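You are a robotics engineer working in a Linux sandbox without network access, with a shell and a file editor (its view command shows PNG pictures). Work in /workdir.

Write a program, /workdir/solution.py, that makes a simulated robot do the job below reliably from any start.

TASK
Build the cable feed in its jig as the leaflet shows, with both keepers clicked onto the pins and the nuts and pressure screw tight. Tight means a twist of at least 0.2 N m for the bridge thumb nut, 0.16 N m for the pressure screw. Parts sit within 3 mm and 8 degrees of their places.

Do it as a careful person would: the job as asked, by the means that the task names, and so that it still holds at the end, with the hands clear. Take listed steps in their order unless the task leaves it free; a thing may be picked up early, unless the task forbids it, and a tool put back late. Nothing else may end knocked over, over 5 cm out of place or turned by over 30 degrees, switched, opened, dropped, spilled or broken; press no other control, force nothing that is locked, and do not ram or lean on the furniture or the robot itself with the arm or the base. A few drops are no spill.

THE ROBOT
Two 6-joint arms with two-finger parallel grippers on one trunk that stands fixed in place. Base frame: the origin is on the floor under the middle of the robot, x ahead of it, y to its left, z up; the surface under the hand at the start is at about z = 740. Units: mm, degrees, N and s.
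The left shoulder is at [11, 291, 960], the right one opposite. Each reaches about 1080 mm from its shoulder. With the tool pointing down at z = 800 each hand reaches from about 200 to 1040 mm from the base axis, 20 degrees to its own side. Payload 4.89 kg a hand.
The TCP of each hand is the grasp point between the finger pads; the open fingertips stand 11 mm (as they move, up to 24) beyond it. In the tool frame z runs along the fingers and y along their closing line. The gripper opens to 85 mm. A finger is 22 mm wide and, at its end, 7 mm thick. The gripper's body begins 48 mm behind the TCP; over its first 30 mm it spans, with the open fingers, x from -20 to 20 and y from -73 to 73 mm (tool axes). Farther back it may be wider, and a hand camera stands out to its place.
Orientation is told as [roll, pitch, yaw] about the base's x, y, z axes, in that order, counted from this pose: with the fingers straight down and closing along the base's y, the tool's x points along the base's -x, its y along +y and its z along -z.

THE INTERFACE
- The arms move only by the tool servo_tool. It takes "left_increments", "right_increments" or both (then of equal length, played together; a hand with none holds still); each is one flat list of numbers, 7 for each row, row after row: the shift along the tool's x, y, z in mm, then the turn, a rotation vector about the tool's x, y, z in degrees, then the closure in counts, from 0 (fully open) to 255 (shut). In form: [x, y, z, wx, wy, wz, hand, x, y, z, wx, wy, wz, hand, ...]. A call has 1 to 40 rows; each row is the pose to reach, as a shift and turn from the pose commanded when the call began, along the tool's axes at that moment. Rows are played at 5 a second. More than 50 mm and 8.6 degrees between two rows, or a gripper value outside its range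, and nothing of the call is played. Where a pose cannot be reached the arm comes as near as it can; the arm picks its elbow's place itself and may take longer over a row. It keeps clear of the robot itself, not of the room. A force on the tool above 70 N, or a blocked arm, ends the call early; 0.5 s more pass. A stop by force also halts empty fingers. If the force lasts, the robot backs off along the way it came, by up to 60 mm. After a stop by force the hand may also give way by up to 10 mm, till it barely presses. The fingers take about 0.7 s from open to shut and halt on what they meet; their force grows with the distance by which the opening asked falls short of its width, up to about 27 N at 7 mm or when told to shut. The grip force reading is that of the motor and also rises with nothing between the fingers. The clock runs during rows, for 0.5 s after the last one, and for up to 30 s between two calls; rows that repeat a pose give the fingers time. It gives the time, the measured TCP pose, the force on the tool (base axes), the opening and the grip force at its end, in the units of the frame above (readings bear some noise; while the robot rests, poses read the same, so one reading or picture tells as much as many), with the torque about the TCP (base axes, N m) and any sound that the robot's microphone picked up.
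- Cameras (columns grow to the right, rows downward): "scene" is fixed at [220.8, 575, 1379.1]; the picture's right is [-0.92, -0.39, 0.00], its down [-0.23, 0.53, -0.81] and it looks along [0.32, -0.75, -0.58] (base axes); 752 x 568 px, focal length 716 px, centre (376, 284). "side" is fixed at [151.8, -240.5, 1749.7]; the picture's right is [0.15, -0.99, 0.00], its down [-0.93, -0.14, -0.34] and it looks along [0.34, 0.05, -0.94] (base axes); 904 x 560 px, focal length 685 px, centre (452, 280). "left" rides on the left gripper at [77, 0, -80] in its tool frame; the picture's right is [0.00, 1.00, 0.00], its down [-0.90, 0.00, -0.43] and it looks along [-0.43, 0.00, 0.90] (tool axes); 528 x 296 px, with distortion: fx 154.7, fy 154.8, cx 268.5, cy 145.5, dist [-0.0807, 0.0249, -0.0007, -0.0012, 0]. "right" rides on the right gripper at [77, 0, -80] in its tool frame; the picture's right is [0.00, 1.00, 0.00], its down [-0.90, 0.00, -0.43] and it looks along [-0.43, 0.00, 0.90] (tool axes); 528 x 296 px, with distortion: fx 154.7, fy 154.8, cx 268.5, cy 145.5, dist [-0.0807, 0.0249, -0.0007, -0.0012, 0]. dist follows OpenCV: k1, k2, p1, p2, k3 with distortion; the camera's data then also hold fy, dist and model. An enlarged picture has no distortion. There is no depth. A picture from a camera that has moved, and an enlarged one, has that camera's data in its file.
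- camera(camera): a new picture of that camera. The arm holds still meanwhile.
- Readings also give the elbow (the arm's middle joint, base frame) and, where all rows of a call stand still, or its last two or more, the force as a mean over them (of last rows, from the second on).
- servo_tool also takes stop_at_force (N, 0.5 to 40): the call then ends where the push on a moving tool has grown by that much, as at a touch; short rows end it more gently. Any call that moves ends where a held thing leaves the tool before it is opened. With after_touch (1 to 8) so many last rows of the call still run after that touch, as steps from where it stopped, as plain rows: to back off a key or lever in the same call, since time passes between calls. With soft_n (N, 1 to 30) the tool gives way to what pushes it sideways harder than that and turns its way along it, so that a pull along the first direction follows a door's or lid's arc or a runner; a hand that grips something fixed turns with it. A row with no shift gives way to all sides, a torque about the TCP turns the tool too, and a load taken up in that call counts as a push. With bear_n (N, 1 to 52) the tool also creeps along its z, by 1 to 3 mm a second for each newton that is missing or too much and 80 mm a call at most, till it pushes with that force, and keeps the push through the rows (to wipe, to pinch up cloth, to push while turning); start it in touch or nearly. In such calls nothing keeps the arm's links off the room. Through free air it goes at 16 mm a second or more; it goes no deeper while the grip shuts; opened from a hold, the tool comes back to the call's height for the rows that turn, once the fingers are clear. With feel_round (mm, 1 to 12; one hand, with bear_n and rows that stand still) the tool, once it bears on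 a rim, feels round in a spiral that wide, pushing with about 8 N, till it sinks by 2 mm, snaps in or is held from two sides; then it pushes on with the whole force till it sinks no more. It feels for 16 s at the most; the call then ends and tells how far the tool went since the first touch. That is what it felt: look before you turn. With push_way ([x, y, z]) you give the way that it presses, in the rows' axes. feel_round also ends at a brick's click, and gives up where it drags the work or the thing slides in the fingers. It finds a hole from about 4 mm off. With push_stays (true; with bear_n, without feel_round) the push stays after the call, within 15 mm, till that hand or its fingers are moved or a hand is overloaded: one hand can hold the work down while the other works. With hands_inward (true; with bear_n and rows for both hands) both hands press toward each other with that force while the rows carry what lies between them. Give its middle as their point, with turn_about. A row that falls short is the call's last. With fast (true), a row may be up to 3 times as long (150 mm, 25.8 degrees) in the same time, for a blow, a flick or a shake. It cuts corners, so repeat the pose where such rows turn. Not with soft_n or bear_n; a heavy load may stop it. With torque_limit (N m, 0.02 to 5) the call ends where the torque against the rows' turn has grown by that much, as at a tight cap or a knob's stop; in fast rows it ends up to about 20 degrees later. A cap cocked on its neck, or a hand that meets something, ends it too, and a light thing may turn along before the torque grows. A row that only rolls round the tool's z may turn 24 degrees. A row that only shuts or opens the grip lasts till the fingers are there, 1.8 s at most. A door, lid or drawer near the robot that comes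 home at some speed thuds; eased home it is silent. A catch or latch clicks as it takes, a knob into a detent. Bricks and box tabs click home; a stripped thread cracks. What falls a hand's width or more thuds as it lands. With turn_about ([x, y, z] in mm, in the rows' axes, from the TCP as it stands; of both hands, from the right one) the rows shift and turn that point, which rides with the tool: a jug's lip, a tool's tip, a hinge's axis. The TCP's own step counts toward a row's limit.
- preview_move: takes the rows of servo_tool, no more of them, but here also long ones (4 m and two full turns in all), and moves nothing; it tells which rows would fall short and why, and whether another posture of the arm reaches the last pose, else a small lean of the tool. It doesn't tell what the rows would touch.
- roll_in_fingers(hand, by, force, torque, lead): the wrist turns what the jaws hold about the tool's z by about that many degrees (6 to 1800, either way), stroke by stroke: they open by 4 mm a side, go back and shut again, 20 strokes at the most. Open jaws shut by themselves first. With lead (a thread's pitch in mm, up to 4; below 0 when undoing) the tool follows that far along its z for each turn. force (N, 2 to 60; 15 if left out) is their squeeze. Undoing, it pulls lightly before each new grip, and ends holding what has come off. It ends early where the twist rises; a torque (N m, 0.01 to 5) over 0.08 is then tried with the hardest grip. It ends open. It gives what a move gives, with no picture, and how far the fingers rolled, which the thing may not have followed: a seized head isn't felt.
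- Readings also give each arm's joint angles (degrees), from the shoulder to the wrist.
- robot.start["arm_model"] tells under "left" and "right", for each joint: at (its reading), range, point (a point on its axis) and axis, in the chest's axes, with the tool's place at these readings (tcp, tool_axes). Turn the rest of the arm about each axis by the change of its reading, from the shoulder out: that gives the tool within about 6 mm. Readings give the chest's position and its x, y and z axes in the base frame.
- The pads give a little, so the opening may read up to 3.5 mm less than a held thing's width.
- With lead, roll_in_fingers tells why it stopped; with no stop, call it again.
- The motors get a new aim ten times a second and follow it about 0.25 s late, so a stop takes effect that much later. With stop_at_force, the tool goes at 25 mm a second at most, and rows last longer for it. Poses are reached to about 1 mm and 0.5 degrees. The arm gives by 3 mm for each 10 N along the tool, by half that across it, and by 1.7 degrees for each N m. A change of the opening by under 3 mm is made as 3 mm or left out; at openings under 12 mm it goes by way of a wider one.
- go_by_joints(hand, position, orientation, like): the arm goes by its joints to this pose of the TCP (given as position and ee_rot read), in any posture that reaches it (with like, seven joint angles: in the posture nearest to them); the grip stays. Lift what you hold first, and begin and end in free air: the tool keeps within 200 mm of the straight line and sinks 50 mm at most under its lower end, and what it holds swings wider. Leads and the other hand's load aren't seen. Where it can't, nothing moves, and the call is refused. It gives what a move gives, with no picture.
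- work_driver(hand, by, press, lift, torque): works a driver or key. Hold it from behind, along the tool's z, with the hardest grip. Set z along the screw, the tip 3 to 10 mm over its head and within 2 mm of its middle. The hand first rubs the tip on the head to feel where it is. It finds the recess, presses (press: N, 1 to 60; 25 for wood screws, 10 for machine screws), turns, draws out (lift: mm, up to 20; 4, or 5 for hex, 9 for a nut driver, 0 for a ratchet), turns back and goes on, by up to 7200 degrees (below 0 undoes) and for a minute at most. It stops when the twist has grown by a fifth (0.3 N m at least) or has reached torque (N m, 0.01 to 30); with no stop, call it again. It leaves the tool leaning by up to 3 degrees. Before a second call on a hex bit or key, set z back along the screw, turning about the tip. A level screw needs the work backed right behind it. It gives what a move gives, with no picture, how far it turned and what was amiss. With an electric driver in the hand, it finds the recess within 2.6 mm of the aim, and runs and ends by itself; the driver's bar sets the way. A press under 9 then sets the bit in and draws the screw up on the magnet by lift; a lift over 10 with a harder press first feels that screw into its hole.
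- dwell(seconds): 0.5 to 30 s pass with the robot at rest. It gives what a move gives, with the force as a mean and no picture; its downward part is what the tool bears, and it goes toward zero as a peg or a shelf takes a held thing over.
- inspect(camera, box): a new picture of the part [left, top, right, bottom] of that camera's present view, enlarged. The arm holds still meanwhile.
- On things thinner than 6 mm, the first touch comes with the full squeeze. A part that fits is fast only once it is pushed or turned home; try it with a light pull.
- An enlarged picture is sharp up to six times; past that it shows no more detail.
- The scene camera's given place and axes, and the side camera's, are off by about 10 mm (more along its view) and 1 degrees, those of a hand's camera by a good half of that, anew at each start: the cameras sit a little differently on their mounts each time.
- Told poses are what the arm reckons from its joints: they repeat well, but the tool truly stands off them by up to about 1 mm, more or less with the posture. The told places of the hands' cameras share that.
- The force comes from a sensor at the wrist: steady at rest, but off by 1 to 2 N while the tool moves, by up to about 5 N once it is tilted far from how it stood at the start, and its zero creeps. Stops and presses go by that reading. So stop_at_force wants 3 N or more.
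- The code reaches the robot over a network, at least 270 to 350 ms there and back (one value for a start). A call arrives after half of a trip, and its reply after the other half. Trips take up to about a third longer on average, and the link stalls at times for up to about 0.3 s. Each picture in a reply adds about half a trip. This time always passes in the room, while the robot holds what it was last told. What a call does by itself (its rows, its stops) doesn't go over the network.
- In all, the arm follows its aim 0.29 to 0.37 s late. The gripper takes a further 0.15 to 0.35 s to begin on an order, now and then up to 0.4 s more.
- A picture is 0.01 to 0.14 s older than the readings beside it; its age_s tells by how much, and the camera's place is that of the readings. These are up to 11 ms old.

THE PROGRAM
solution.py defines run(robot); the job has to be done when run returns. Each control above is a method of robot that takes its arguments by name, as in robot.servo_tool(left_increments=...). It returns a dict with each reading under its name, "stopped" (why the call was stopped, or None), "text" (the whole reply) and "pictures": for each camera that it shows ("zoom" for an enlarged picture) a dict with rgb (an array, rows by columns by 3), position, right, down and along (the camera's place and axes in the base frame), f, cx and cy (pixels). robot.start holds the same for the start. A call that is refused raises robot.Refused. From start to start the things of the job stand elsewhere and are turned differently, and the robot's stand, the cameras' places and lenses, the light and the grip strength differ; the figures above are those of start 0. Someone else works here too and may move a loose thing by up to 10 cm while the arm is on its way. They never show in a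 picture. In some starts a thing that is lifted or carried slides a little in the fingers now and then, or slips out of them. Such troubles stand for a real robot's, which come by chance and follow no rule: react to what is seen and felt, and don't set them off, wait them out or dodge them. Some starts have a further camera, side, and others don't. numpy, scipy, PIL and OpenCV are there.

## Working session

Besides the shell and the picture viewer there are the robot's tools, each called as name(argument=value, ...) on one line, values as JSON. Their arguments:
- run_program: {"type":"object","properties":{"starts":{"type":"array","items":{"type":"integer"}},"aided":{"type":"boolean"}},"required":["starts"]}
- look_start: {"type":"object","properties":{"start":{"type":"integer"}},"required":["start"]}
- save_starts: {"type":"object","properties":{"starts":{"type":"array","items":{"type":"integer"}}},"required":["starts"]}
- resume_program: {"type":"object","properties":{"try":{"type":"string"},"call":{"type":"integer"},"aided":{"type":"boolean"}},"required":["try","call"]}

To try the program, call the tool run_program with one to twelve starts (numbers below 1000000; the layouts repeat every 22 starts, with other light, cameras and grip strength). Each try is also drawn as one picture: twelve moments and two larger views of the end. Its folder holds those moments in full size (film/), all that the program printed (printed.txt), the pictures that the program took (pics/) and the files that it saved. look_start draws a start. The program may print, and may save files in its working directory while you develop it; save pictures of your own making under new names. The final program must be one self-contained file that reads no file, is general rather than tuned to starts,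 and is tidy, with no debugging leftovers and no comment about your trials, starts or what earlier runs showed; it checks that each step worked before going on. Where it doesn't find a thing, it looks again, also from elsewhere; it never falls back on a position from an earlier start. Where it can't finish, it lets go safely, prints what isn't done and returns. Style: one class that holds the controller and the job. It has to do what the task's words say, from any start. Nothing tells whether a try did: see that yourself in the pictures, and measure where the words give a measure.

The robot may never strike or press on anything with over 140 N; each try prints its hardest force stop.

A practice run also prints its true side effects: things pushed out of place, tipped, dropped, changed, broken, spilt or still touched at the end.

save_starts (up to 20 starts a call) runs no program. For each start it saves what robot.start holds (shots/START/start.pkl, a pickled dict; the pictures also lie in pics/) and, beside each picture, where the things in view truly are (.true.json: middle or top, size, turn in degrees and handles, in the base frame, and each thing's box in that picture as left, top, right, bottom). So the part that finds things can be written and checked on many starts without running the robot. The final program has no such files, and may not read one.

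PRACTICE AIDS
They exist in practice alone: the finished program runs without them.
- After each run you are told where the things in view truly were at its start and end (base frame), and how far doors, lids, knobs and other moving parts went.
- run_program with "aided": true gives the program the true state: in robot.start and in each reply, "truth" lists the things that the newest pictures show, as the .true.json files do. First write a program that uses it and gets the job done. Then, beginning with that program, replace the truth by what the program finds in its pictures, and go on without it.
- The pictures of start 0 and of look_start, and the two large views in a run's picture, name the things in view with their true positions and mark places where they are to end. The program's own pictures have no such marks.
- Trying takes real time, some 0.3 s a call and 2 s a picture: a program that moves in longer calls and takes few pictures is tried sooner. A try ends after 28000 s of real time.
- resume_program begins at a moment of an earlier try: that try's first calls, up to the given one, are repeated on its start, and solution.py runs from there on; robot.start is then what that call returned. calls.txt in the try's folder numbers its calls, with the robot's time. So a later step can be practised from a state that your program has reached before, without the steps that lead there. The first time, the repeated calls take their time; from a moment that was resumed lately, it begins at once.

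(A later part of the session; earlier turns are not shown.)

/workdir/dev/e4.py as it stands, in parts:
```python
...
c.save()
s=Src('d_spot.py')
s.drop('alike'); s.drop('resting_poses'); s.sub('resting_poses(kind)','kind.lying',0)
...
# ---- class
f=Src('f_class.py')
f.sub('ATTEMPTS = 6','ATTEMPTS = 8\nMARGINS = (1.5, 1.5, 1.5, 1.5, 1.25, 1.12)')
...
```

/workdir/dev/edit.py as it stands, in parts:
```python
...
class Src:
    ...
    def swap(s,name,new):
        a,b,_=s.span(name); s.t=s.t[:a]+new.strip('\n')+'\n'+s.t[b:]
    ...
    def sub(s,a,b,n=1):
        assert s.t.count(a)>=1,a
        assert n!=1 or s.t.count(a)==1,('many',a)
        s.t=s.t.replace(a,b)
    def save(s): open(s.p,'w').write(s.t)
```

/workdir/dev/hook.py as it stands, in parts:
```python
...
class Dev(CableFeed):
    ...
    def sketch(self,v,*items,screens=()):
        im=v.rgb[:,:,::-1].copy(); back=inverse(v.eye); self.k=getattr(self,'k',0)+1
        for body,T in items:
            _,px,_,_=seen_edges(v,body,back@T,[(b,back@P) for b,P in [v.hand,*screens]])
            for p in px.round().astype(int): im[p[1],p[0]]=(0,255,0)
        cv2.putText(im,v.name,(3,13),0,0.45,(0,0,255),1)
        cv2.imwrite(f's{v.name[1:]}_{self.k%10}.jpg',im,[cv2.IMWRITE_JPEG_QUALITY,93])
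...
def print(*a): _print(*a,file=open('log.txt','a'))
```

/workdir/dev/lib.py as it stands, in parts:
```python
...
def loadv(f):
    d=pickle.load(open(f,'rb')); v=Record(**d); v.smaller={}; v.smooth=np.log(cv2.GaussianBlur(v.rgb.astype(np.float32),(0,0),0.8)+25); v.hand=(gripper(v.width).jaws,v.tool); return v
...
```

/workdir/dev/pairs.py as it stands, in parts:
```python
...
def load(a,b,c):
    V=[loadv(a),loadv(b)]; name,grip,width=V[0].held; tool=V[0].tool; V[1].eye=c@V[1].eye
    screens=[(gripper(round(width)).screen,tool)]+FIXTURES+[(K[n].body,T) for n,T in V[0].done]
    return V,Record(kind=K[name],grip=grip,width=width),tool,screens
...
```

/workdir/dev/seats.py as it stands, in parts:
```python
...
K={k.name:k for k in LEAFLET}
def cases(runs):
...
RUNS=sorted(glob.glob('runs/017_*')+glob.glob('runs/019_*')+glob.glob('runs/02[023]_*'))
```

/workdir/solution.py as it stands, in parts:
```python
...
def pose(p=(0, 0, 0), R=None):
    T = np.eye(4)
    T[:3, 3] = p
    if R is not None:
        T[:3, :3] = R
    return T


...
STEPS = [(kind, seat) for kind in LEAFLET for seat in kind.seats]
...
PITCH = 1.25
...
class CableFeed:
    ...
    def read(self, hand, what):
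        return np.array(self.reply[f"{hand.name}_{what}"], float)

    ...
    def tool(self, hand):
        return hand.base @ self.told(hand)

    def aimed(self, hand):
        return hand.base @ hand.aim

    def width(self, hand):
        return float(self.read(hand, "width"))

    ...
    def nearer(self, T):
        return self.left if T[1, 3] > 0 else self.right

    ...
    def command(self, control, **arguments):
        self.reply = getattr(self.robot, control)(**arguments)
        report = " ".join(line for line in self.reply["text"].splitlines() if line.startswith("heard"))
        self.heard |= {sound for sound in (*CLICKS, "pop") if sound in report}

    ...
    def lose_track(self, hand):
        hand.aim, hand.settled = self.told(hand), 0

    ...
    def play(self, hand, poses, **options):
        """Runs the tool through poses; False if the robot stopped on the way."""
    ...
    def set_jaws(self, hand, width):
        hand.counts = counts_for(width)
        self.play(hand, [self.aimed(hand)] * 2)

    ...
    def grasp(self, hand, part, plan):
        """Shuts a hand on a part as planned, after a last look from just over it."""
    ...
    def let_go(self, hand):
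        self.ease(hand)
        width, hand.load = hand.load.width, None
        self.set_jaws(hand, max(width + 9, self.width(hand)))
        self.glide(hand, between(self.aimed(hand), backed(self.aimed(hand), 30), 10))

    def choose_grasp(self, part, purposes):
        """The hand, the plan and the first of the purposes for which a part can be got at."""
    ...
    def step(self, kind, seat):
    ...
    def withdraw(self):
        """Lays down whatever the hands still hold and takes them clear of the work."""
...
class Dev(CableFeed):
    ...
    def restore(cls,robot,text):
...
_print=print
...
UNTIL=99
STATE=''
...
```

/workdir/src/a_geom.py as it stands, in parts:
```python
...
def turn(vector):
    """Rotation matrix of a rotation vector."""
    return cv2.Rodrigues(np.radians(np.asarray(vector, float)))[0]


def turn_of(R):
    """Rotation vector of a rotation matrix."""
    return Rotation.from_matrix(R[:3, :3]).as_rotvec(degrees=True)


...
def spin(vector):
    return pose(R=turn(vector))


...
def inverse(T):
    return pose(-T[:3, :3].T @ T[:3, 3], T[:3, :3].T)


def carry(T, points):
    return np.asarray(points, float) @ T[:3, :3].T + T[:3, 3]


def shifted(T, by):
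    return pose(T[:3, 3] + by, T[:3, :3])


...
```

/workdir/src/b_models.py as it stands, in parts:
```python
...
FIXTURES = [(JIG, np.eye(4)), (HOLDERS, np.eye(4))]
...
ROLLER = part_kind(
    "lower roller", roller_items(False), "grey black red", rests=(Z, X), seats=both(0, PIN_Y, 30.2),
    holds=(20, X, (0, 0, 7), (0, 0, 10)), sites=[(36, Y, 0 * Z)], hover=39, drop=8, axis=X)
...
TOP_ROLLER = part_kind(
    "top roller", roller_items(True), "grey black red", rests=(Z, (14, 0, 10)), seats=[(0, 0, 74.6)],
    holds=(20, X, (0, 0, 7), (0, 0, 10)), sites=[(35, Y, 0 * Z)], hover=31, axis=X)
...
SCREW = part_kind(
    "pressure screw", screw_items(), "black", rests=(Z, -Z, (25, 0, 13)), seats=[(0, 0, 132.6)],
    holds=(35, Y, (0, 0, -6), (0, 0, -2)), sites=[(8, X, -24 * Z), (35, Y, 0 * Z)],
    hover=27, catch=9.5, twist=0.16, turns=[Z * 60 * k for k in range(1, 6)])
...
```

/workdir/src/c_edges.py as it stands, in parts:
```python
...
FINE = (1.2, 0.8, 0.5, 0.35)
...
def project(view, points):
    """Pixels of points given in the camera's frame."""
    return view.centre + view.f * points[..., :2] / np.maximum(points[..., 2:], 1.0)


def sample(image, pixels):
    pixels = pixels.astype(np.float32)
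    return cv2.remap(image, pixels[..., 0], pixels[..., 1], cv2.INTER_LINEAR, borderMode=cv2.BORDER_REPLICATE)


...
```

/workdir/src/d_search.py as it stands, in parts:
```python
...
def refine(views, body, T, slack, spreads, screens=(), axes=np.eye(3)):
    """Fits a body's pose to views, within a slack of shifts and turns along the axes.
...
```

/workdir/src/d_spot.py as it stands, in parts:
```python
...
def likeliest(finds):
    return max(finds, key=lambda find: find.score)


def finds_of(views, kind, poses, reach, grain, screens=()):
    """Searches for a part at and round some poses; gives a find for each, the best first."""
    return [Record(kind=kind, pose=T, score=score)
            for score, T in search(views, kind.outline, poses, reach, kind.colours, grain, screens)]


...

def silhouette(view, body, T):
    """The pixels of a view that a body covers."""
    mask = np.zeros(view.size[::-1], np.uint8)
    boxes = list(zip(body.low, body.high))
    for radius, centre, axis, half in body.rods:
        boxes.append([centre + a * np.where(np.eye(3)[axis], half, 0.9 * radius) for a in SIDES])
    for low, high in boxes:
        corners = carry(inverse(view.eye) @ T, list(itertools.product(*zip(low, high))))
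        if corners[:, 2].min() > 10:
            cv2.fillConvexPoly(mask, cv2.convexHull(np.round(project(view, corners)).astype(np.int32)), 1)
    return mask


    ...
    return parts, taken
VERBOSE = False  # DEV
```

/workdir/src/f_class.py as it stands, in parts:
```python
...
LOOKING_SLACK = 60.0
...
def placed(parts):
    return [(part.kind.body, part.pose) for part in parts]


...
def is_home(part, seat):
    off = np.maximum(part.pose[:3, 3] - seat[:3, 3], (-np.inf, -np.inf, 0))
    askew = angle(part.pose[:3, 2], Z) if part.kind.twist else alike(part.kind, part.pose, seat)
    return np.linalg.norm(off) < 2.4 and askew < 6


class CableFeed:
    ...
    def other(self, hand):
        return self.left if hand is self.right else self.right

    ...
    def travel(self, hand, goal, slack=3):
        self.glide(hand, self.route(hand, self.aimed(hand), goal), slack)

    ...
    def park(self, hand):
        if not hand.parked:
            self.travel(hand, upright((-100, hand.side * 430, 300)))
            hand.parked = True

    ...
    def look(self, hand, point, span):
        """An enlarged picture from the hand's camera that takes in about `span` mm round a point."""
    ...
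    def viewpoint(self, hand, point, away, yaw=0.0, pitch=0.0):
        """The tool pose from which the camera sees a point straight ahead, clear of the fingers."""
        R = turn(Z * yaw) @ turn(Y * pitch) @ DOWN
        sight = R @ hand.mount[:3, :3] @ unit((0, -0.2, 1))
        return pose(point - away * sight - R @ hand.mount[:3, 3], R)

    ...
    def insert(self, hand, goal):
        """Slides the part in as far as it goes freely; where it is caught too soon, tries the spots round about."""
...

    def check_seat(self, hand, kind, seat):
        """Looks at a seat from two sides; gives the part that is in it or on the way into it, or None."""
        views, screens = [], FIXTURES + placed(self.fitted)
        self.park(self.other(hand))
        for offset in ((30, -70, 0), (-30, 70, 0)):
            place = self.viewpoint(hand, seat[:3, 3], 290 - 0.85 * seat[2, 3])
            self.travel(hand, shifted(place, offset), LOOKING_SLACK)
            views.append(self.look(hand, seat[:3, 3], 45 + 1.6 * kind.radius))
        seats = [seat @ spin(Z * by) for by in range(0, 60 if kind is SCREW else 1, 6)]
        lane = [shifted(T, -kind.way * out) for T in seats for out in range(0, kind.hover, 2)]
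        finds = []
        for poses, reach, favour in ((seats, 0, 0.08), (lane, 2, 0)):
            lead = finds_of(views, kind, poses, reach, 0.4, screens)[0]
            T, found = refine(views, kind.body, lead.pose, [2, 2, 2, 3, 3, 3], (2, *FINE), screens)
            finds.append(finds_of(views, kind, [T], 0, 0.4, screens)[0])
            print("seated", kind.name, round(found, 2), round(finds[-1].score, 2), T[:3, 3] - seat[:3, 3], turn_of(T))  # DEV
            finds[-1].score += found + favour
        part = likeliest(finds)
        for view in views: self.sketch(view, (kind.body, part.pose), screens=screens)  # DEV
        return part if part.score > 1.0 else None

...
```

```bash
cd /workdir && cat dev/t_tread.py dev/seats.py dev/h_job.py dev/hook.py dev/edit.py build.py; cat dev/h_stress.py
```

```text
from seats import *
import collections
D=collections.defaultdict(list)
t=np.radians(np.arange(-30,31,5)); P=np.stack(np.broadcast_arrays(np.arange(-6,6.1,1.5)[:,None],17.7*np.sin(t),17.7*np.cos(t)),-1)
for kind,lab,s,a,b in cases([r for r in RUNS if glob.glob(r+'/log.txt')]):
    if kind not in (ROLLER,TOP_ROLLER): continue
    V=[loadv(a),loadv(b)]; seat=pose(V[0].point); g=[];r=[]
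    for v in V:
        px=project(v,carry(inverse(v.eye)@seat,P.reshape(-1,3))).reshape(*P.shape[:2],2)
        val=sample(v.smooth,px).mean(-1); ref=np.median(v.smooth.mean(-1))
        g.append(val.mean()-ref); r.append(val.std(0).mean())
    D[kind.name,lab].append((np.mean(g),np.mean(r),s,a))
for k in sorted(D):
    A=np.array([x[:3] for x in D[k]]); print(k,len(A))
    for j,n in enumerate(('bright','rough','score')): print('   ',n,np.sort(A[:,j])[:5].round(3).tolist(),np.median(A[:,j]).round(3),np.sort(A[:,j])[-5:].round(3).tolist())
from lib import *
import re
K={k.name:k for k in LEAFLET}
def cases(runs):
    for run in runs:
        F=sorted(glob.glob(run+'/v*_check_seat.pkl'))
        L=[l for l in open(run+'/log.txt') if not l.startswith(('  ','glide','preview'))]
        I=[i for i,l in enumerate(L) if l.startswith('seated') and not L[i-1].startswith('seated')]
        if len(F)!=2*len(I): continue
        for k,i in enumerate(I):
            name=re.match(r'seated ([a-z ]+) ',L[i]).group(1); p=L[i-1]
            v=[[float(x) for x in re.findall(r'-?\d+\.?\d*',m)[:2]] for m in (L[i],L[i+1])]
            lab='empty' if any(w in p for w in('slipped','missed','no longer','got at','right way')) else 'after' if not p.startswith('Trouble') else 'other'
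            yield K[name],lab,max(sum(v[0])+.08,sum(v[1])),F[2*k],F[2*k+1]
RUNS=sorted(glob.glob('runs/017_*')+glob.glob('runs/019_*')+glob.glob('runs/02[023]_*'))
def run(robot):
    j=Dev.restore(robot,STATE) if STATE else Dev(robot)
    t0=time.time()
    try:
        if not STATE: j.prepare()
        for kind,seat in STEPS[len(j.fitted):UNTIL]:
            j.reply=j.robot.dwell(seconds=0.5); j.save(); j.tag=f'{len(j.fitted):02d}'
            print('=== step',len(j.fitted),kind.name,'call',j.robot.n,'clock',j.reply['clock'],'real',round(time.time()-t0))
            j.step(kind,seat)
        j.reply=j.robot.dwell(seconds=0.5); j.save()
        print('=== end call',j.robot.n)
    except Exception:
        print(traceback.format_exc()); _print('FAILED at',len(j.fitted))
    j.withdraw()
import pickle, time, os, base64, zlib, traceback
np.set_printoptions(suppress=True, linewidth=250, precision=2, legacy='1.25')
KIND={k.name:k for k,_ in STEPS}
def slim(v):
    d={k:x for k,x in vars(v).items() if k not in('smooth','smaller','hand')}
    d['tool']=v.hand[1]; d['width']=v.width; return d
class Counter:
    def __init__(s,r): s.r=r; s.n=0; s.start=r.start; s.Refused=r.Refused
    def __getattr__(s,k):
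        f=getattr(s.r,k)
        def g(**a):
            s.n+=1; rep=f(**a)
            for l in rep.get('text','').splitlines():
                if any(w in l.lower() for w in('sound','click','thud','crack','heard')): print('  SOUND',s.n,l[:200])
            return rep
        return g
class Dev(CableFeed):
    n=0; tag=''
    def __init__(self,robot): CableFeed.__init__(self,Counter(robot))
    def look(self,hand,point,span):
        v=CableFeed.look(self,hand,point,span); v.width=round(self.width(hand)); v.who=hand.name; v.base=hand.base; v.lens=hand.lens
        import sys; who=sys._getframe(1).f_code.co_name
        v.name=f'v{self.n:03d}_{self.tag}_{who}'; self.n+=1
        v.held=(hand.load.kind.name,hand.load.grip,hand.load.width) if hand.load else None
        v.done=[(p.kind.name,p.pose) for p in self.fitted]
        if who not in('calibrate','find_bench'): pickle.dump(slim(v),open(v.name+'.pkl','wb'))
        return v
    def trace(self,hand,options):
        r=self.reply
        if r['stopped'] or options:
            print('  call',self.robot.n,hand.name,options,'at',self.tool(hand)[:3,3],'off aim',(self.tool(hand)-self.aimed(hand))[:3,3],'F',self.read(hand,'wrist_force'),'w',self.width(hand),'|',(r['stopped'] or '')[:90])
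    def sketch(self,v,*items,screens=()):
        im=v.rgb[:,:,::-1].copy(); back=inverse(v.eye); self.k=getattr(self,'k',0)+1
        for body,T in items:
            _,px,_,_=seen_edges(v,body,back@T,[(b,back@P) for b,P in [v.hand,*screens]])
            for p in px.round().astype(int): im[p[1],p[0]]=(0,255,0)
        cv2.putText(im,v.name,(3,13),0,0.45,(0,0,255),1)
        cv2.imwrite(f's{v.name[1:]}_{self.k%10}.jpg',im,[cv2.IMWRITE_JPEG_QUALITY,93])
    def save(self):
        pack=lambda L:[{**vars(p),'kind':p.kind.name} for p in L]
        hs=[{**vars(h),'optics':{**h.optics,'rgb':None},'load':None} for h in self.hands]
        st=dict(hands=hs,loose=pack(self.loose),fitted=pack(self.fitted),heights=self.heights.astype(np.int16),calls=self.robot.n,n=self.n)
        open(f'state{len(self.fitted):02d}.txt','w').write(base64.b64encode(zlib.compress(pickle.dumps(st))).decode())
    @classmethod
    def restore(cls,robot,text):
        st=pickle.loads(zlib.decompress(base64.b64decode(text)))
        j=cls.__new__(cls); j.robot=Counter(robot); j.robot.n=st['calls']; j.n=st['n']; j.heard=set(); j.headings=itertools.cycle(HEADINGS); j.troubles=(RuntimeError,ValueError,robot.Refused)
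        j.hands=[Record(**h) for h in st['hands']]; j.left,j.right=j.hands
        for h in j.hands: h.optics['rgb']=np.zeros((296,528,3),np.uint8)
        un=lambda L:[Record(**{**p,'kind':KIND[p['kind']]}) for p in L]
        j.loose,j.fitted,j.heights=un(st['loose']),un(st['fitted']),st['heights'].astype(np.float32)
        j.reply=j.robot.dwell(seconds=0.5)
        return j
_print=print
def print(*a): _print(*a,file=open('log.txt','a'))
import re
class Src:
    def __init__(s,p): s.p='/workdir/src/'+p; s.t=open(s.p).read()
    def span(s,name):
        m=re.search(r'^( *)(@[^\n]*\n *)?def '+name+r'\(',s.t,re.M); assert m,name
        ind=m.group(1); rest=s.t[m.end():]
        e=re.search(r'\n\n+(?= {0,%d}\S)'%len(ind),rest)
        return m.start(), (m.end()+e.start()+1 if e else len(s.t)), (m.end()+e.end() if e else len(s.t))
    def swap(s,name,new):
        a,b,_=s.span(name); s.t=s.t[:a]+new.strip('\n')+'\n'+s.t[b:]
    def drop(s,name):
        a,_,c=s.span(name); s.t=s.t[:a]+s.t[c:]
    def sub(s,a,b,n=1):
        assert s.t.count(a)>=1,a
        assert n!=1 or s.t.count(a)==1,('many',a)
        s.t=s.t.replace(a,b)
    def save(s): open(s.p,'w').write(s.t)
"""python3 build.py [dev/harness.py [UNTIL [statefile]]]  -> solution.py"""
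import sys,glob,re,pickle,zlib,base64
src=''.join(open(f).read() for f in sorted(glob.glob('/workdir/src/*.py')))
if len(sys.argv)>1:
    state=open(sys.argv[3]).read() if len(sys.argv)>3 else ''
    if state: print('resume at call',pickle.loads(zlib.decompress(base64.b64decode(state)))['calls'])
    src+='\n'+open('/workdir/dev/hook.py').read()+f'\nUNTIL={sys.argv[2] if len(sys.argv)>2 else 99}\nSTATE={state!r}\n'+open(sys.argv[1]).read()
else:
    src=''.join(l for l in src.splitlines(True) if '# DEV' not in l)
open('/workdir/solution.py','w').write(src)
class Late(Exception): pass
class Stress(Dev):
    drops=0
    def attempt(self,*a):
        if time.time()-self.t0>5600: raise Late()
        return Dev.attempt(self,*a)
    def pick_up(self,part,purposes):
        hand,purpose=Dev.pick_up(self,part,purposes)
        if self.drops>0:
            self.drops-=1
            T=self.aimed(hand); up=self.rng.choice([0,40,90,140,140]); flat=T[:3,3]*(1,1,0)
            toward=-unit(flat)*self.rng.uniform(0,max(min(np.linalg.norm(flat)-125,150),0))*(up>100)
            self.glide(hand,between(T,shifted(T,up*Z),25)+between(shifted(T,up*Z),shifted(T,up*Z+toward),30))
            print('DROP',part.kind.name,up,self.tool(hand)[:3,3])
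            self.set_jaws(hand,hand.load.width+8); hand.counts=255
            self.play(hand,between(self.aimed(hand),shifted(self.aimed(hand),40*Z),20)); self.set_jaws(hand,0)
            self.check_load(hand)
        return hand,purpose
    def twist(self):
        p=self.fitted.pop()
        try:
            hand=self.nearer(p.pose); part=self.check_seat(hand,p.kind,p.pose)
            hand,plan,_=self.choose_grasp(part,('fit',)); self.grasp(hand,part,plan)
            self.reply=self.robot.dwell(seconds=0.5); t0=self.read(hand,'torque')[2]; out=[]
            for i in range(8):
                self.play(hand,[self.aimed(hand)@spin(Z*0.7)]*3); out.append(round(self.read(hand,'torque')[2]-t0,2))
                if abs(out[-1])>1.3*p.kind.twist: break
            print('TWIST',p.kind.name,out)
            self.let_go(hand)
        except RuntimeError as e: print('TWIST failed',e)
        self.fitted.append(p)
def run(robot):
    j=Stress(robot); j.rng=np.random.default_rng(int(robot.start['pictures']['scene']['rgb'].sum()))
    j.t0=t0=time.time()
    try:
        j.prepare()
        for kind,seat in STEPS:
            j.reply=j.robot.dwell(seconds=0.5); j.save(); n=len(j.fitted); j.tag=f'{n:02d}'
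            print('=== step',n,kind.name,'call',j.robot.n,'clock',j.reply['clock'],'real',round(time.time()-t0))
            j.drops=int(j.rng.random()<0.55)
            j.step(kind,seat)
            if kind.twist: j.twist()
        print('=== end call',j.robot.n)
    except Exception:
        print(traceback.format_exc()); _print('FAILED at',len(j.fitted))
    j.withdraw()
```

```bash
cd /workdir && cat dev/lib.py && cat dev/t_seatstat.py && cat > /tmp/e1.py <<'EOF'
import sys; sys.path.insert(0,'/workdir/dev')
from edit import Src
s=Src('d_spot.py')
s.sub('''def silhouette(view, body, T):''','''def tread_shows(views, T):
    """Whether the views show a roller's bright tread at a pose, and not the dark of an empty pocket."""
    points = T[:3, 3] + np.array([[turn(X * t) @ (x, 0, 17.7) for x in range(-6, 7, 2)] for t in range(-30, 31, 5)])
    return np.mean([sample(view.smooth, project(view, carry(inverse(view.eye), points))).mean()
                    - np.median(view.smooth.mean(-1)) for view in views]) > -0.17


def in_seat(views, kind, seat, screens):
    """The part that the views show in a seat or on the way into it, or None."""
    seats = [seat @ spin(Z * by) for by in range(0, 60 if kind is SCREW else 1, 6)]
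    lane = [shifted(T, -kind.way * out) for T in seats for out in range(0, kind.hover, 2)]
    finds = []
    for poses, reach, favour in ((seats, 0, 0.08), (seats, 1.3, 0.04), (lane, 2, 0)):
        lead = finds_of(views, kind, poses, reach, 0.4, screens)[0]
        T, found = refine(views, kind.body, lead.pose, [2, 2, 2, 3, 3, 3], (2, *FINE), screens)
        finds.append(finds_of(views, kind, [T], 0, 0.4, screens)[0])
        print("seated", kind.name, round(found, 2), round(finds[-1].score, 2), T[:3, 3] - seat[:3, 3], turn_of(T))  # DEV
        finds[-1].score += found + favour
    part = likeliest(finds)
    LAST[:] = [part]  # DEV
    if kind in (ROLLER, TOP_ROLLER):
        return part if part.score > 0.8 and tread_shows(views, part.pose) else None
    return part if part.score > 1.0 else None


def silhouette(view, body, T):''')
s.sub('VERBOSE = False  # DEV','VERBOSE = False  # DEV\nLAST = []  # DEV')
s.save()
s=Src('f_class.py')
s.swap('check_seat','''
    def check_seat(self, hand, kind, seat):
        """Looks at a seat from two sides; gives the part that is in it or on the way into it, or None."""
        views, screens = [], FIXTURES + placed(self.fitted)
        self.park(self.other(hand))
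        for offset in ((30, -70, 0), (-30, 70, 0)):
            place = self.viewpoint(hand, seat[:3, 3], 290 - 0.85 * seat[2, 3])
            self.travel(hand, shifted(place, offset), LOOKING_SLACK)
            views.append(self.look(hand, seat[:3, 3], 45 + 1.6 * kind.radius))
        part = in_seat(views, kind, seat, screens)  # DEV
        for view in views: self.sketch(view, (kind.body, LAST[0].pose), screens=screens)  # DEV
        return part  # DEV
        return in_seat(views, kind, seat, screens)
''')
s.save()
EOF
cp -r src src_bak_023; python3 /tmp/e1.py; sed -n 1,60p src/a_geom.py
```

```text
import sys,glob,pickle,time,json
sys.path.insert(0,'/workdir')
exec(''.join(open(f).read() for f in sorted(glob.glob('/workdir/src/*.py'))))
np.set_printoptions(suppress=True, linewidth=200, precision=2)
def loadv(f):
    d=pickle.load(open(f,'rb')); v=Record(**d); v.smaller={}; v.smooth=np.log(cv2.GaussianBlur(v.rgb.astype(np.float32),(0,0),0.8)+25); v.hand=(gripper(v.width).jaws,v.tool); return v
def draw(v,items,s=1,screens=True,im=None):
    if im is None: im=cv2.resize(v.rgb[:,:,::-1].copy(),None,fx=s,fy=s,interpolation=cv2.INTER_CUBIC)
    back=inverse(v.eye)
    for it in items:
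        body,T=it[:2]; col=it[2] if len(it)>2 else (0,255,0)
        _,px,_,_=seen_edges(v,body,back@T,[(v.hand[0],back@v.hand[1])] if screens else ())
        for p in px:
            q=((p+.5)*s-.5).round().astype(int); im[q[1],q[0]]=col
            if s>1: im[q[1]+1,q[0]]=col;im[q[1],q[0]+1]=col
    cv2.putText(im,getattr(v,'name',''),(3,13),0,0.45,(0,0,255),1)
    return im
def tile(ims,cols,out='/workdir/pics/m.png'):
    h=max(i.shape[0] for i in ims);w=max(i.shape[1] for i in ims)
    ims=[np.pad(i,((0,h-i.shape[0]),(0,w-i.shape[1]),(0,0))) for i in ims]
    while len(ims)%cols: ims.append(np.zeros_like(ims[0]))
    cv2.imwrite(out,np.vstack([np.hstack(ims[i:i+cols]) for i in range(0,len(ims),cols)]))
import glob,re,collections,numpy as np
D=collections.defaultdict(list)
for f in sorted(glob.glob('runs/019_*/log.txt')+glob.glob('runs/02[023]_*/log.txt')):
    L=[l for l in open(f) if not l.startswith(('  ','glide','preview'))]
    for i,l in enumerate(L):
        if l.startswith('seated') and not L[i-1].startswith('seated'):
            name=re.match(r'seated ([a-z ]+) ',l).group(1)
            v=[[float(x) for x in re.findall(r'-?\d+\.?\d*',m)[:2]] for m in (l,L[i+1])]
            s=max(sum(v[0])+.08,sum(v[1]))
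            p=L[i-1]
            lab='empty' if ('slipped' in p or 'missed' in p or 'no longer' in p or 'got at' in p or 'right way' in p) else 'after' if not p.startswith('Trouble') else 'other'
            D[name,lab].append((round(s,2),f[5:16]))
for k in sorted(D):
    v=sorted(D[k]); print(k,len(v),[x[0] for x in v[:4]],'..',v[len(v)//2][0],'..',[x[0] for x in v[-4:]])
import functools
import itertools
from types import SimpleNamespace as Record

import cv2
import numpy as np
from scipy.ndimage import binary_fill_holes
from scipy.optimize import least_squares, linear_sum_assignment
from scipy.spatial.transform import Rotation

X, Y, Z = np.eye(3)


# ---------------------------------------------------------------- rigid motions (mm, degrees)

def unit(v):
    v = np.asarray(v, float)
    return v / np.maximum(np.linalg.norm(v, axis=-1, keepdims=True), 1e-9)


def turn(vector):
    """Rotation matrix of a rotation vector."""
    return cv2.Rodrigues(np.radians(np.asarray(vector, float)))[0]


def turn_of(R):
    """Rotation vector of a rotation matrix."""
    return Rotation.from_matrix(R[:3, :3]).as_rotvec(degrees=True)


def pose(p=(0, 0, 0), R=None):
    T = np.eye(4)
    T[:3, 3] = p
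    if R is not None:
        T[:3, :3] = R
    return T


def spin(vector):
    return pose(R=turn(vector))


def nudge(x):
    """Pose of six numbers: a shift and a rotation vector."""
    return pose(x[:3], turn(x[3:6]))


def inverse(T):
    return pose(-T[:3, :3].T @ T[:3, 3], T[:3, :3].T)


def carry(T, points):
    return np.asarray(points, float) @ T[:3, :3].T + T[:3, 3]


def shifted(T, by):
    return pose(T[:3, 3] + by, T[:3, :3])


def angle(a, b):
```

```bash
cd /workdir && ls runs | tail -20; ls runs/023_start78 | grep -v -E '^(v|s)[0-9]' ; cat runs/023_start78/printed.txt | head; ls runs/022*/state* | head -30; grep -n -E "TWIST|rolled" runs/023_start79/log.txt | cut -c1-330
```

```text
021_start52
021_start55
021_start58
021_start62
022_start45
022_start46
022_start47
022_start50
022_start52
022_start55
022_start58
022_start62
023_start66
023_start70
023_start71
023_start73
023_start75
023_start76
023_start78
023_start79
calls.txt
film
film.png
log.txt
pics
printed.txt
solution.py
state00.txt
state01.txt
state02.txt
state03.txt
state04.txt
state05.txt
state06.txt
state07.txt
state08.txt
state09.txt
state10.txt
state11.txt
state12.txt
state13.txt
state14.txt
state15.txt
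state16.txt
state17.txt
state18.txt
FAILED at 18
runs/022_start45/state00.txt
runs/022_start45/state01.txt
runs/022_start45/state02.txt
runs/022_start45/state03.txt
runs/022_start45/state04.txt
runs/022_start45/state05.txt
runs/022_start45/state06.txt
runs/022_start45/state07.txt
runs/022_start45/state08.txt
runs/022_start45/state09.txt
runs/022_start45/state10.txt
runs/022_start45/state11.txt
runs/022_start45/state12.txt
runs/022_start45/state13.txt
runs/022_start45/state14.txt
runs/022_start45/state15.txt
runs/022_start45/state16.txt
runs/022_start45/state17.txt
runs/022_start45/state18.txt
runs/022_start46/state00.txt
runs/022_start46/state01.txt
runs/022_start46/state02.txt
runs/022_start46/state03.txt
runs/022_start46/state04.txt
runs/022_start46/state05.txt
runs/022_start46/state06.txt
runs/022_start46/state07.txt
runs/022_start46/state08.txt
runs/022_start46/state09.txt
runs/022_start46/state10.txt
363:rolled [-0.36 -0.56  4.63] -119.4312856292923 38.4 : [[1.0, 0.0, 0.0], [0.0, 1.0, 0.0], [0.0, 0.0, 1.0]] | fingers rolled: 1020.0 | strokes: 7
364:rolled [0.44 0.04 1.63] -118.72948852630016 38.4 : [[1.0, 0.0, 0.0], [0.0, 1.0, 0.0], [0.0, 0.0, 1.0]] | fingers rolled: 900.0 | strokes: 6
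365:rolled [-0.16 -0.17  0.33] -54.13412316945294 38.8 [1.0, 0.0, 0.0], [0.0, 1.0, 0.0], [0.0, 0.0, 1.0]] | fingers rolled: 656.0 | strokes: 6 | stopped: the twist at the wrist rose to the torque asked for
374:TWIST thumb nut [0.19, 0.13, 0.1, 0.13, 0.16, 0.13, 0.14, 0.13]
390:rolled [-0.57 -0.44  6.21] -130.0308450546458 38.4 : [[1.0, 0.0, 0.0], [0.0, 1.0, 0.0], [0.0, 0.0, 1.0]] | fingers rolled: 1030.0 | strokes: 7
391:rolled [ 0.13 -0.34  3.51] -130.03522991807773 38.4 : [[1.0, 0.0, 0.0], [0.0, 1.0, 0.0], [0.0, 0.0, 1.0]] | fingers rolled: 900.0 | strokes: 6
392:rolled [-0.08 -0.24  2.51] 10.86818917819016 38.8 [1.0, 0.0, 0.0], [0.0, 1.0, 0.0], [0.0, 0.0, 1.0]] | fingers rolled: 398.0 | strokes: 5 | stopped: the twist at the wrist rose to the torque asked for
401:TWIST thumb nut [0.14, 0.14, 0.13, 0.12, 0.15, 0.14, 0.16, 0.08]
418:rolled [-1.54 -0.53  3.97] -120.33262372963468 53.6 : [[1.0, 0.0, 0.0], [0.0, 1.0, 0.0], [0.0, 0.0, 1.0]] | fingers rolled: 1020.0 | strokes: 7
419:rolled [-0.64  0.27  0.87] -120.43410768287086 53.6 : [[1.0, 0.0, 0.0], [0.0, 1.0, 0.0], [0.0, 0.0, 1.0]] | fingers rolled: 900.0 | strokes: 6
420:rolled [-0.24  0.47  0.47] 62.66536189725732 52.4 [1.0, 0.0, 0.0], [0.0, 1.0, 0.0], [0.0, 0.0, 1.0]] | fingers rolled: 227.0 | strokes: 4 | stopped: the twist at the wrist rose to the torque asked for
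429:TWIST pressure screw [0.24]
```

```bash
cd /workdir && cat > dev/t_inseat.py <<'EOF'
from seats import *
import lib, multiprocessing as mp, collections, builtins
lib.__dict__['print']=lambda *a:None
def one(c):
    name,lab,s,a,b=c; kind=K[name]
    V=[loadv(a),loadv(b)]
    if V[0].done is None: return None
    seat=min(kind.seats,key=lambda T:np.linalg.norm(T[:3,3]-V[0].point))
    screens=FIXTURES+[(K[n].body,P) for n,P in V[0].done if np.linalg.norm(P[:3,3]-seat[:3,3])>.1 or n!=name]
    t=time.time(); p=in_seat(V,kind,seat,screens)
    return name,lab,round(s,2),round(LAST[0].score,2),p is not None,bool(p is not None and is_home(p,seat)),(LAST[0].pose-seat)[:3,3].round(1).tolist(),a,round(time.time()-t,1)
if __name__=='__main__':
    C=[(k.name,*r) for k,*r in cases([r for r in RUNS if glob.glob(r+'/log.txt')])]
    C=[c for c in C if c[1]!='after' or 'roller' in c[0] or hash(c[3])%3==0]
    builtins.print(len(C))
    with mp.Pool(2) as P: R=P.map(one,C,4)
    pickle.dump(R,open('/tmp/inseat.pkl','wb'))
    D=collections.defaultdict(list)
    for r in R: D[r[0],r[1]].append(r)
    for k in sorted(D):
        L=D[k]; sc=sorted(r[3] for r in L)
        builtins.print(k,len(L),'present',sum(r[4] for r in L),'home',sum(r[5] for r in L),'scores',sc[:3],sc[-3:],'t',np.mean([r[8] for r in L]).round(1))
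        for r in L:
            if (k[1]=='empty' and r[4]) or (k[1]=='after' and not r[5]) or k[1]=='other': builtins.print('     ',r[2:8])
EOF
export OMP_NUM_THREADS=1 OPENBLAS_NUM_THREADS=1; nohup python3 dev/t_inseat.py > /tmp/inseat.txt 2>&1 &
sleep 20; cat /tmp/inseat.txt
```

```text
376
```

```bash
cd /workdir && f=$(ls shots/0/pics/*scene*true.json); python3 -c "
import json;d=json.load(open('$f'));print(type(d));
L=d if isinstance(d,list) else d.get('things',d)
for x in L: print(x)
" | cut -c1-260; grep -n -E "=== step 1[678]|Trouble" runs/022_start*/log.txt | grep -E "step 16" 
```

```text
<class 'dict'>
{'name': 'lower roller', 'centre': [658.0, 68.0, 775.0], 'size': [36.0, 20.0, 36.0], 'yaw': 141.0, 'tilt': 12, 'foot_top_z': [754.0, 796.0], 'box': [187, 353, 212, 386]}
{'name': 'axle pin', 'centre': [574.0, 20.0, 770.0], 'size': [16.0, 76.0, 16.0], 'yaw': -90.0, 'tilt': 0, 'foot_top_z': [762.0, 778.0], 'box': [252, 356, 310, 381]}
{'name': 'cable guide', 'centre': [620.0, 130.0, 774.0], 'size': [28.0, 6.0, 34.0], 'yaw': -90.0, 'tilt': 0, 'foot_top_z': [757.0, 791.0], 'box': [186, 395, 207, 428]}
{'name': 'spring sleeve', 'centre': [649.0, -160.0, 784.0], 'size': [20.0, 20.0, 54.0], 'yaw': 122.0, 'tilt': 0, 'foot_top_z': [757.0, 811.0], 'box': [286, 248, 302, 286]}
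{'name': 'post bushing', 'centre': [573.0, -350.0, 769.0], 'size': [22.0, 22.0, 24.0], 'yaw': -21.0, 'tilt': 0, 'foot_top_z': [757.0, 781.0], 'box': [385, 214, 398, 232]}
{'name': 'lower roller', 'centre': [379.0, 129.0, 758.0], 'size': [36.0, 20.0, 36.0], 'yaw': 63.0, 'tilt': 0, 'foot_top_z': [740.0, 776.0], 'box': [373, 471, 411, 511]}
{'name': 'axle pin', 'centre': [574.0, 70.0, 770.0], 'size': [16.0, 76.0, 16.0], 'yaw': -90.0, 'tilt': 0, 'foot_top_z': [762.0, 778.0], 'box': [231, 382, 290, 409]}
{'name': 'cable guide', 'centre': [620.0, 188.0, 774.0], 'size': [28.0, 6.0, 34.0], 'yaw': -90.0, 'tilt': 0, 'foot_top_z': [757.0, 791.0], 'box': [154, 430, 177, 466]}
{'name': 'spring sleeve', 'centre': [566.0, -208.0, 784.0], 'size': [20.0, 20.0, 54.0], 'yaw': 31.0, 'tilt': 0, 'foot_top_z': [757.0, 811.0], 'box': [354, 244, 367, 281]}
{'name': 'post bushing', 'centre': [733.0, -312.0, 752.0], 'size': [22.0, 22.0, 24.0], 'yaw': 82.0, 'tilt': 180, 'foot_top_z': [740.0, 764.0], 'box': [288, 215, 301, 233]}
{'name': 'roller yoke', 'centre': [432.0, -225.0, 769.0], 'size': [140.0, 46.0, 24.0], 'yaw': 117.0, 'tilt': 0, 'foot_top_z': [757.0, 781.0], 'box': [428, 257, 475, 325]}
{'name': 'top roller', 'centre': [661.0, -27.0, 775.0], 'size': [35.0, 40.0, 35.0], 'yaw': -2.0, 'tilt': 0, 'foot_top_z': [757.0, 792.0], 'box': [223, 308, 254, 339]}
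{'name': 'roller hood', 'centre': [458.0, -451.0, 762.0], 'size': [66.0, 32.0, 20.0], 'yaw': -65.0, 'tilt': 20, 'foot_top_z': [740.0, 784.0], 'box': [463, 202, 491, 225]}
{'name': 'feed bridge', 'centre': [645.0, -290.0, 770.0], 'size': [140.0, 26.0, 14.0], 'yaw': -90.0, 'tilt': 0, 'foot_top_z': [763.0, 777.0], 'box': [308, 208, 361, 260]}
{'name': 'pin keeper', 'centre': [550.0, 130.0, 776.0], 'size': [20.0, 5.0, 39.0], 'yaw': -90.0, 'tilt': 0, 'foot_top_z': [757.0, 796.0], 'box': [242, 412, 257, 444]}
{'name': 'bridge thumb nut', 'centre': [609.0, -434.0, 765.0], 'size': [26.0, 26.0, 16.0], 'yaw': -94.0, 'tilt': 0, 'foot_top_z': [757.0, 773.0], 'box': [383, 190, 398, 204]}
runs/022_start45/log.txt:360:=== step 16 thumb nut call 714 clock 1656.6 real 2177
runs/022_start46/log.txt:387:=== step 16 thumb nut call 822 clock 1882.3 real 2414
runs/022_start47/log.txt:608:=== step 16 thumb nut call 1262 clock 2943.4 real 3973
runs/022_start52/log.txt:408:=== step 16 thumb nut call 886 clock 2074.7 real 2919
runs/022_start55/log.txt:424:=== step 16 thumb nut call 934 clock 2240.6 real 3240
runs/022_start58/log.txt:531:=== step 16 thumb nut call 1160 clock 2841.9 real 3832
runs/022_start62/log.txt:441:=== step 16 thumb nut call 937 clock 2158.2 real 3016
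```

```bash
cd /workdir && cat > dev/h_twist.py <<'EOF'
def nut(j,hand,p):
    j.travel(hand,j.viewpoint(hand,p.pose[:3,3],200),LOOKING_SLACK)
    t=j.robot.camera(camera=hand.name).get('truth')
    L=t if isinstance(t,list) else t.get('things',t)
    return [(x['name'],x['centre'],x['yaw']) for x in L if 'nut' in x['name'] or 'screw' in x['name']]
def regrasp(j,hand,p):
    part=j.check_seat(hand,p.kind,p.pose)
    h,plan,_=j.choose_grasp(part,('fit',)); j.grasp(h,part,plan)
    j.reply=j.robot.dwell(seconds=0.5)
    return h,j.read(h,'torque')[2]
def probe(j):
    p=j.fitted.pop(); hand=j.nearer(p.pose)
    try:
        print('TRUTH0',nut(j,hand,p))
        h,t0=regrasp(j,hand,p); out=[]; T0=j.tool(h)
        for i in range(8):
            j.play(h,[j.aimed(h)@spin(Z*3)]); out.append(round(j.read(h,'torque')[2]-t0,2))
        print('STEPS of 3',out,'turned',turn_of(inverse(T0)@j.tool(h)),'grip',j.read(h,'grip_force'))
        out=[]
        for i in range(4):
            j.reply=j.robot.dwell(seconds=0.5); out.append(round(j.read(h,'torque')[2]-t0,2))
        print('DWELL',out)
        j.let_go(h); print('TRUTH1',nut(j,hand,p))
        for tq in (0.2,0.3,0.4,0.55):
            h,t0=regrasp(j,hand,p); w=j.read(h,'joint angles')[-1]
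            j.command('roll_in_fingers',hand=h.name,by=180,lead=PITCH,torque=tq); j.lose_track(h)
            print('ROLL',tq,j.reply['text'].split('chest axes')[-1].replace('\n',' | ')[-170:])
            j.set_jaws(h,max(h.load.width+13,j.width(h)))
            wound=j.read(h,'joint angles')[-1]-w
            j.play(h,[j.aimed(h)@spin(Z*by) for by in np.linspace(0,h.side*wound,18)])
            j.let_go(h); print('TRUTH',tq,nut(j,hand,p))
    except RuntimeError as e: print('probe failed',e)
    j.fitted.append(p)
def run(robot):
    j=Dev.restore(robot,STATE)
    try:
        for kind,seat in STEPS[len(j.fitted):UNTIL]:
            j.tag=f'{len(j.fitted):02d}'; print('=== step',len(j.fitted),kind.name,'call',j.robot.n)
            j.step(kind,seat); probe(j)
    except Exception:
        print(traceback.format_exc()); _print('FAILED at',len(j.fitted))
    j.withdraw()
EOF
python3 build.py dev/h_twist.py 99 runs/022_start45/state16.txt; python3 -c "import ast;ast.parse(open('solution.py').read())"; cat /tmp/inseat.txt
```

```text
resume at call 714
376
```

resume_program(try="022_start45", call=714, aided=true)

```text
start 45: the program ran to its end; ended at 2823 s after 335 calls; force stops 0; side effects: none; picture: runs/024_start45/film.png
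truly, at the start (base frame, mm): lower roller middle [437.0, 343.0, 758.0], turned -65.0 degrees; axle pin middle [624.0, 220.0, 770.0], turned -90.0 degrees; cable guide middle [670.0, 330.0, 774.0], turned -90.0 degrees; spring sleeve middle [647.0, -102.0, 784.0], turned 44.0 degrees; post bushing middle [690.0, 9.0, 769.0], turned 136.0 degrees; lower roller middle [527.0, 115.0, 775.0], turned 12.0 degrees; axle pin middle [624.0, 270.0, 770.0], turned -90.0 degrees; cable guide middle [670.0, 388.0, 774.0], turned -90.0 degrees; spring sleeve middle [701.0, -204.0, 784.0], turned 170.0 degrees; post bushing middle [558.0, -256.0, 752.0], turned 136.0 degrees; roller yoke middle [517.0, -29.0, 769.0], turned -112.0 degrees; top roller middle [684.0, 114.0, 775.0], turned -152.0 degrees; roller hood middle [479.0, -252.0, 757.0], turned 178.0 degrees; feed bridge middle [695.0, -90.0, 770.0], turned -90.0 degrees; pin keeper middle [600.0, 330.0, 776.0], turned -90.0 degrees; bridge thumb nut middle [561.0, -155.0, 765.0], turned 163.0 degrees
truly, at the end (base frame, mm): lower roller middle [611.0, 74.0, 787.0], turned -91.0 degrees; axle pin middle [609.0, 116.0, 788.0], turned -90.0 degrees; cable guide middle [628.0, 95.0, 803.0], turned -90.0 degrees; spring sleeve middle [611.0, 152.0, 794.0], turned 47.0 degrees; post bushing middle [610.0, 152.0, 835.0], turned -139.0 degrees; lower roller middle [611.0, 116.0, 787.0], turned 90.0 degrees; axle pin middle [609.0, 74.0, 788.0], turned -91.0 degrees; cable guide middle [593.0, 95.0, 803.0], turned -90.0 degrees; spring sleeve middle [610.0, 38.0, 794.0], turned 163.0 degrees; post bushing middle [610.0, 38.0, 835.0], turned 56.0 degrees; roller yoke middle [610.0, 95.0, 833.0], turned 90.0 degrees;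 top roller middle [609.0, 95.0, 831.0], turned 90.0 degrees; roller hood middle [610.0, 95.0, 847.0], turned 90.0 degrees; feed bridge middle [610.0, 95.0, 870.0], turned -91.0 degrees; pin keeper middle [639.0, 116.0, 799.0], turned -90.0 degrees; bridge thumb nut middle [611.0, 152.0, 881.0], turned -138.0 degrees
```

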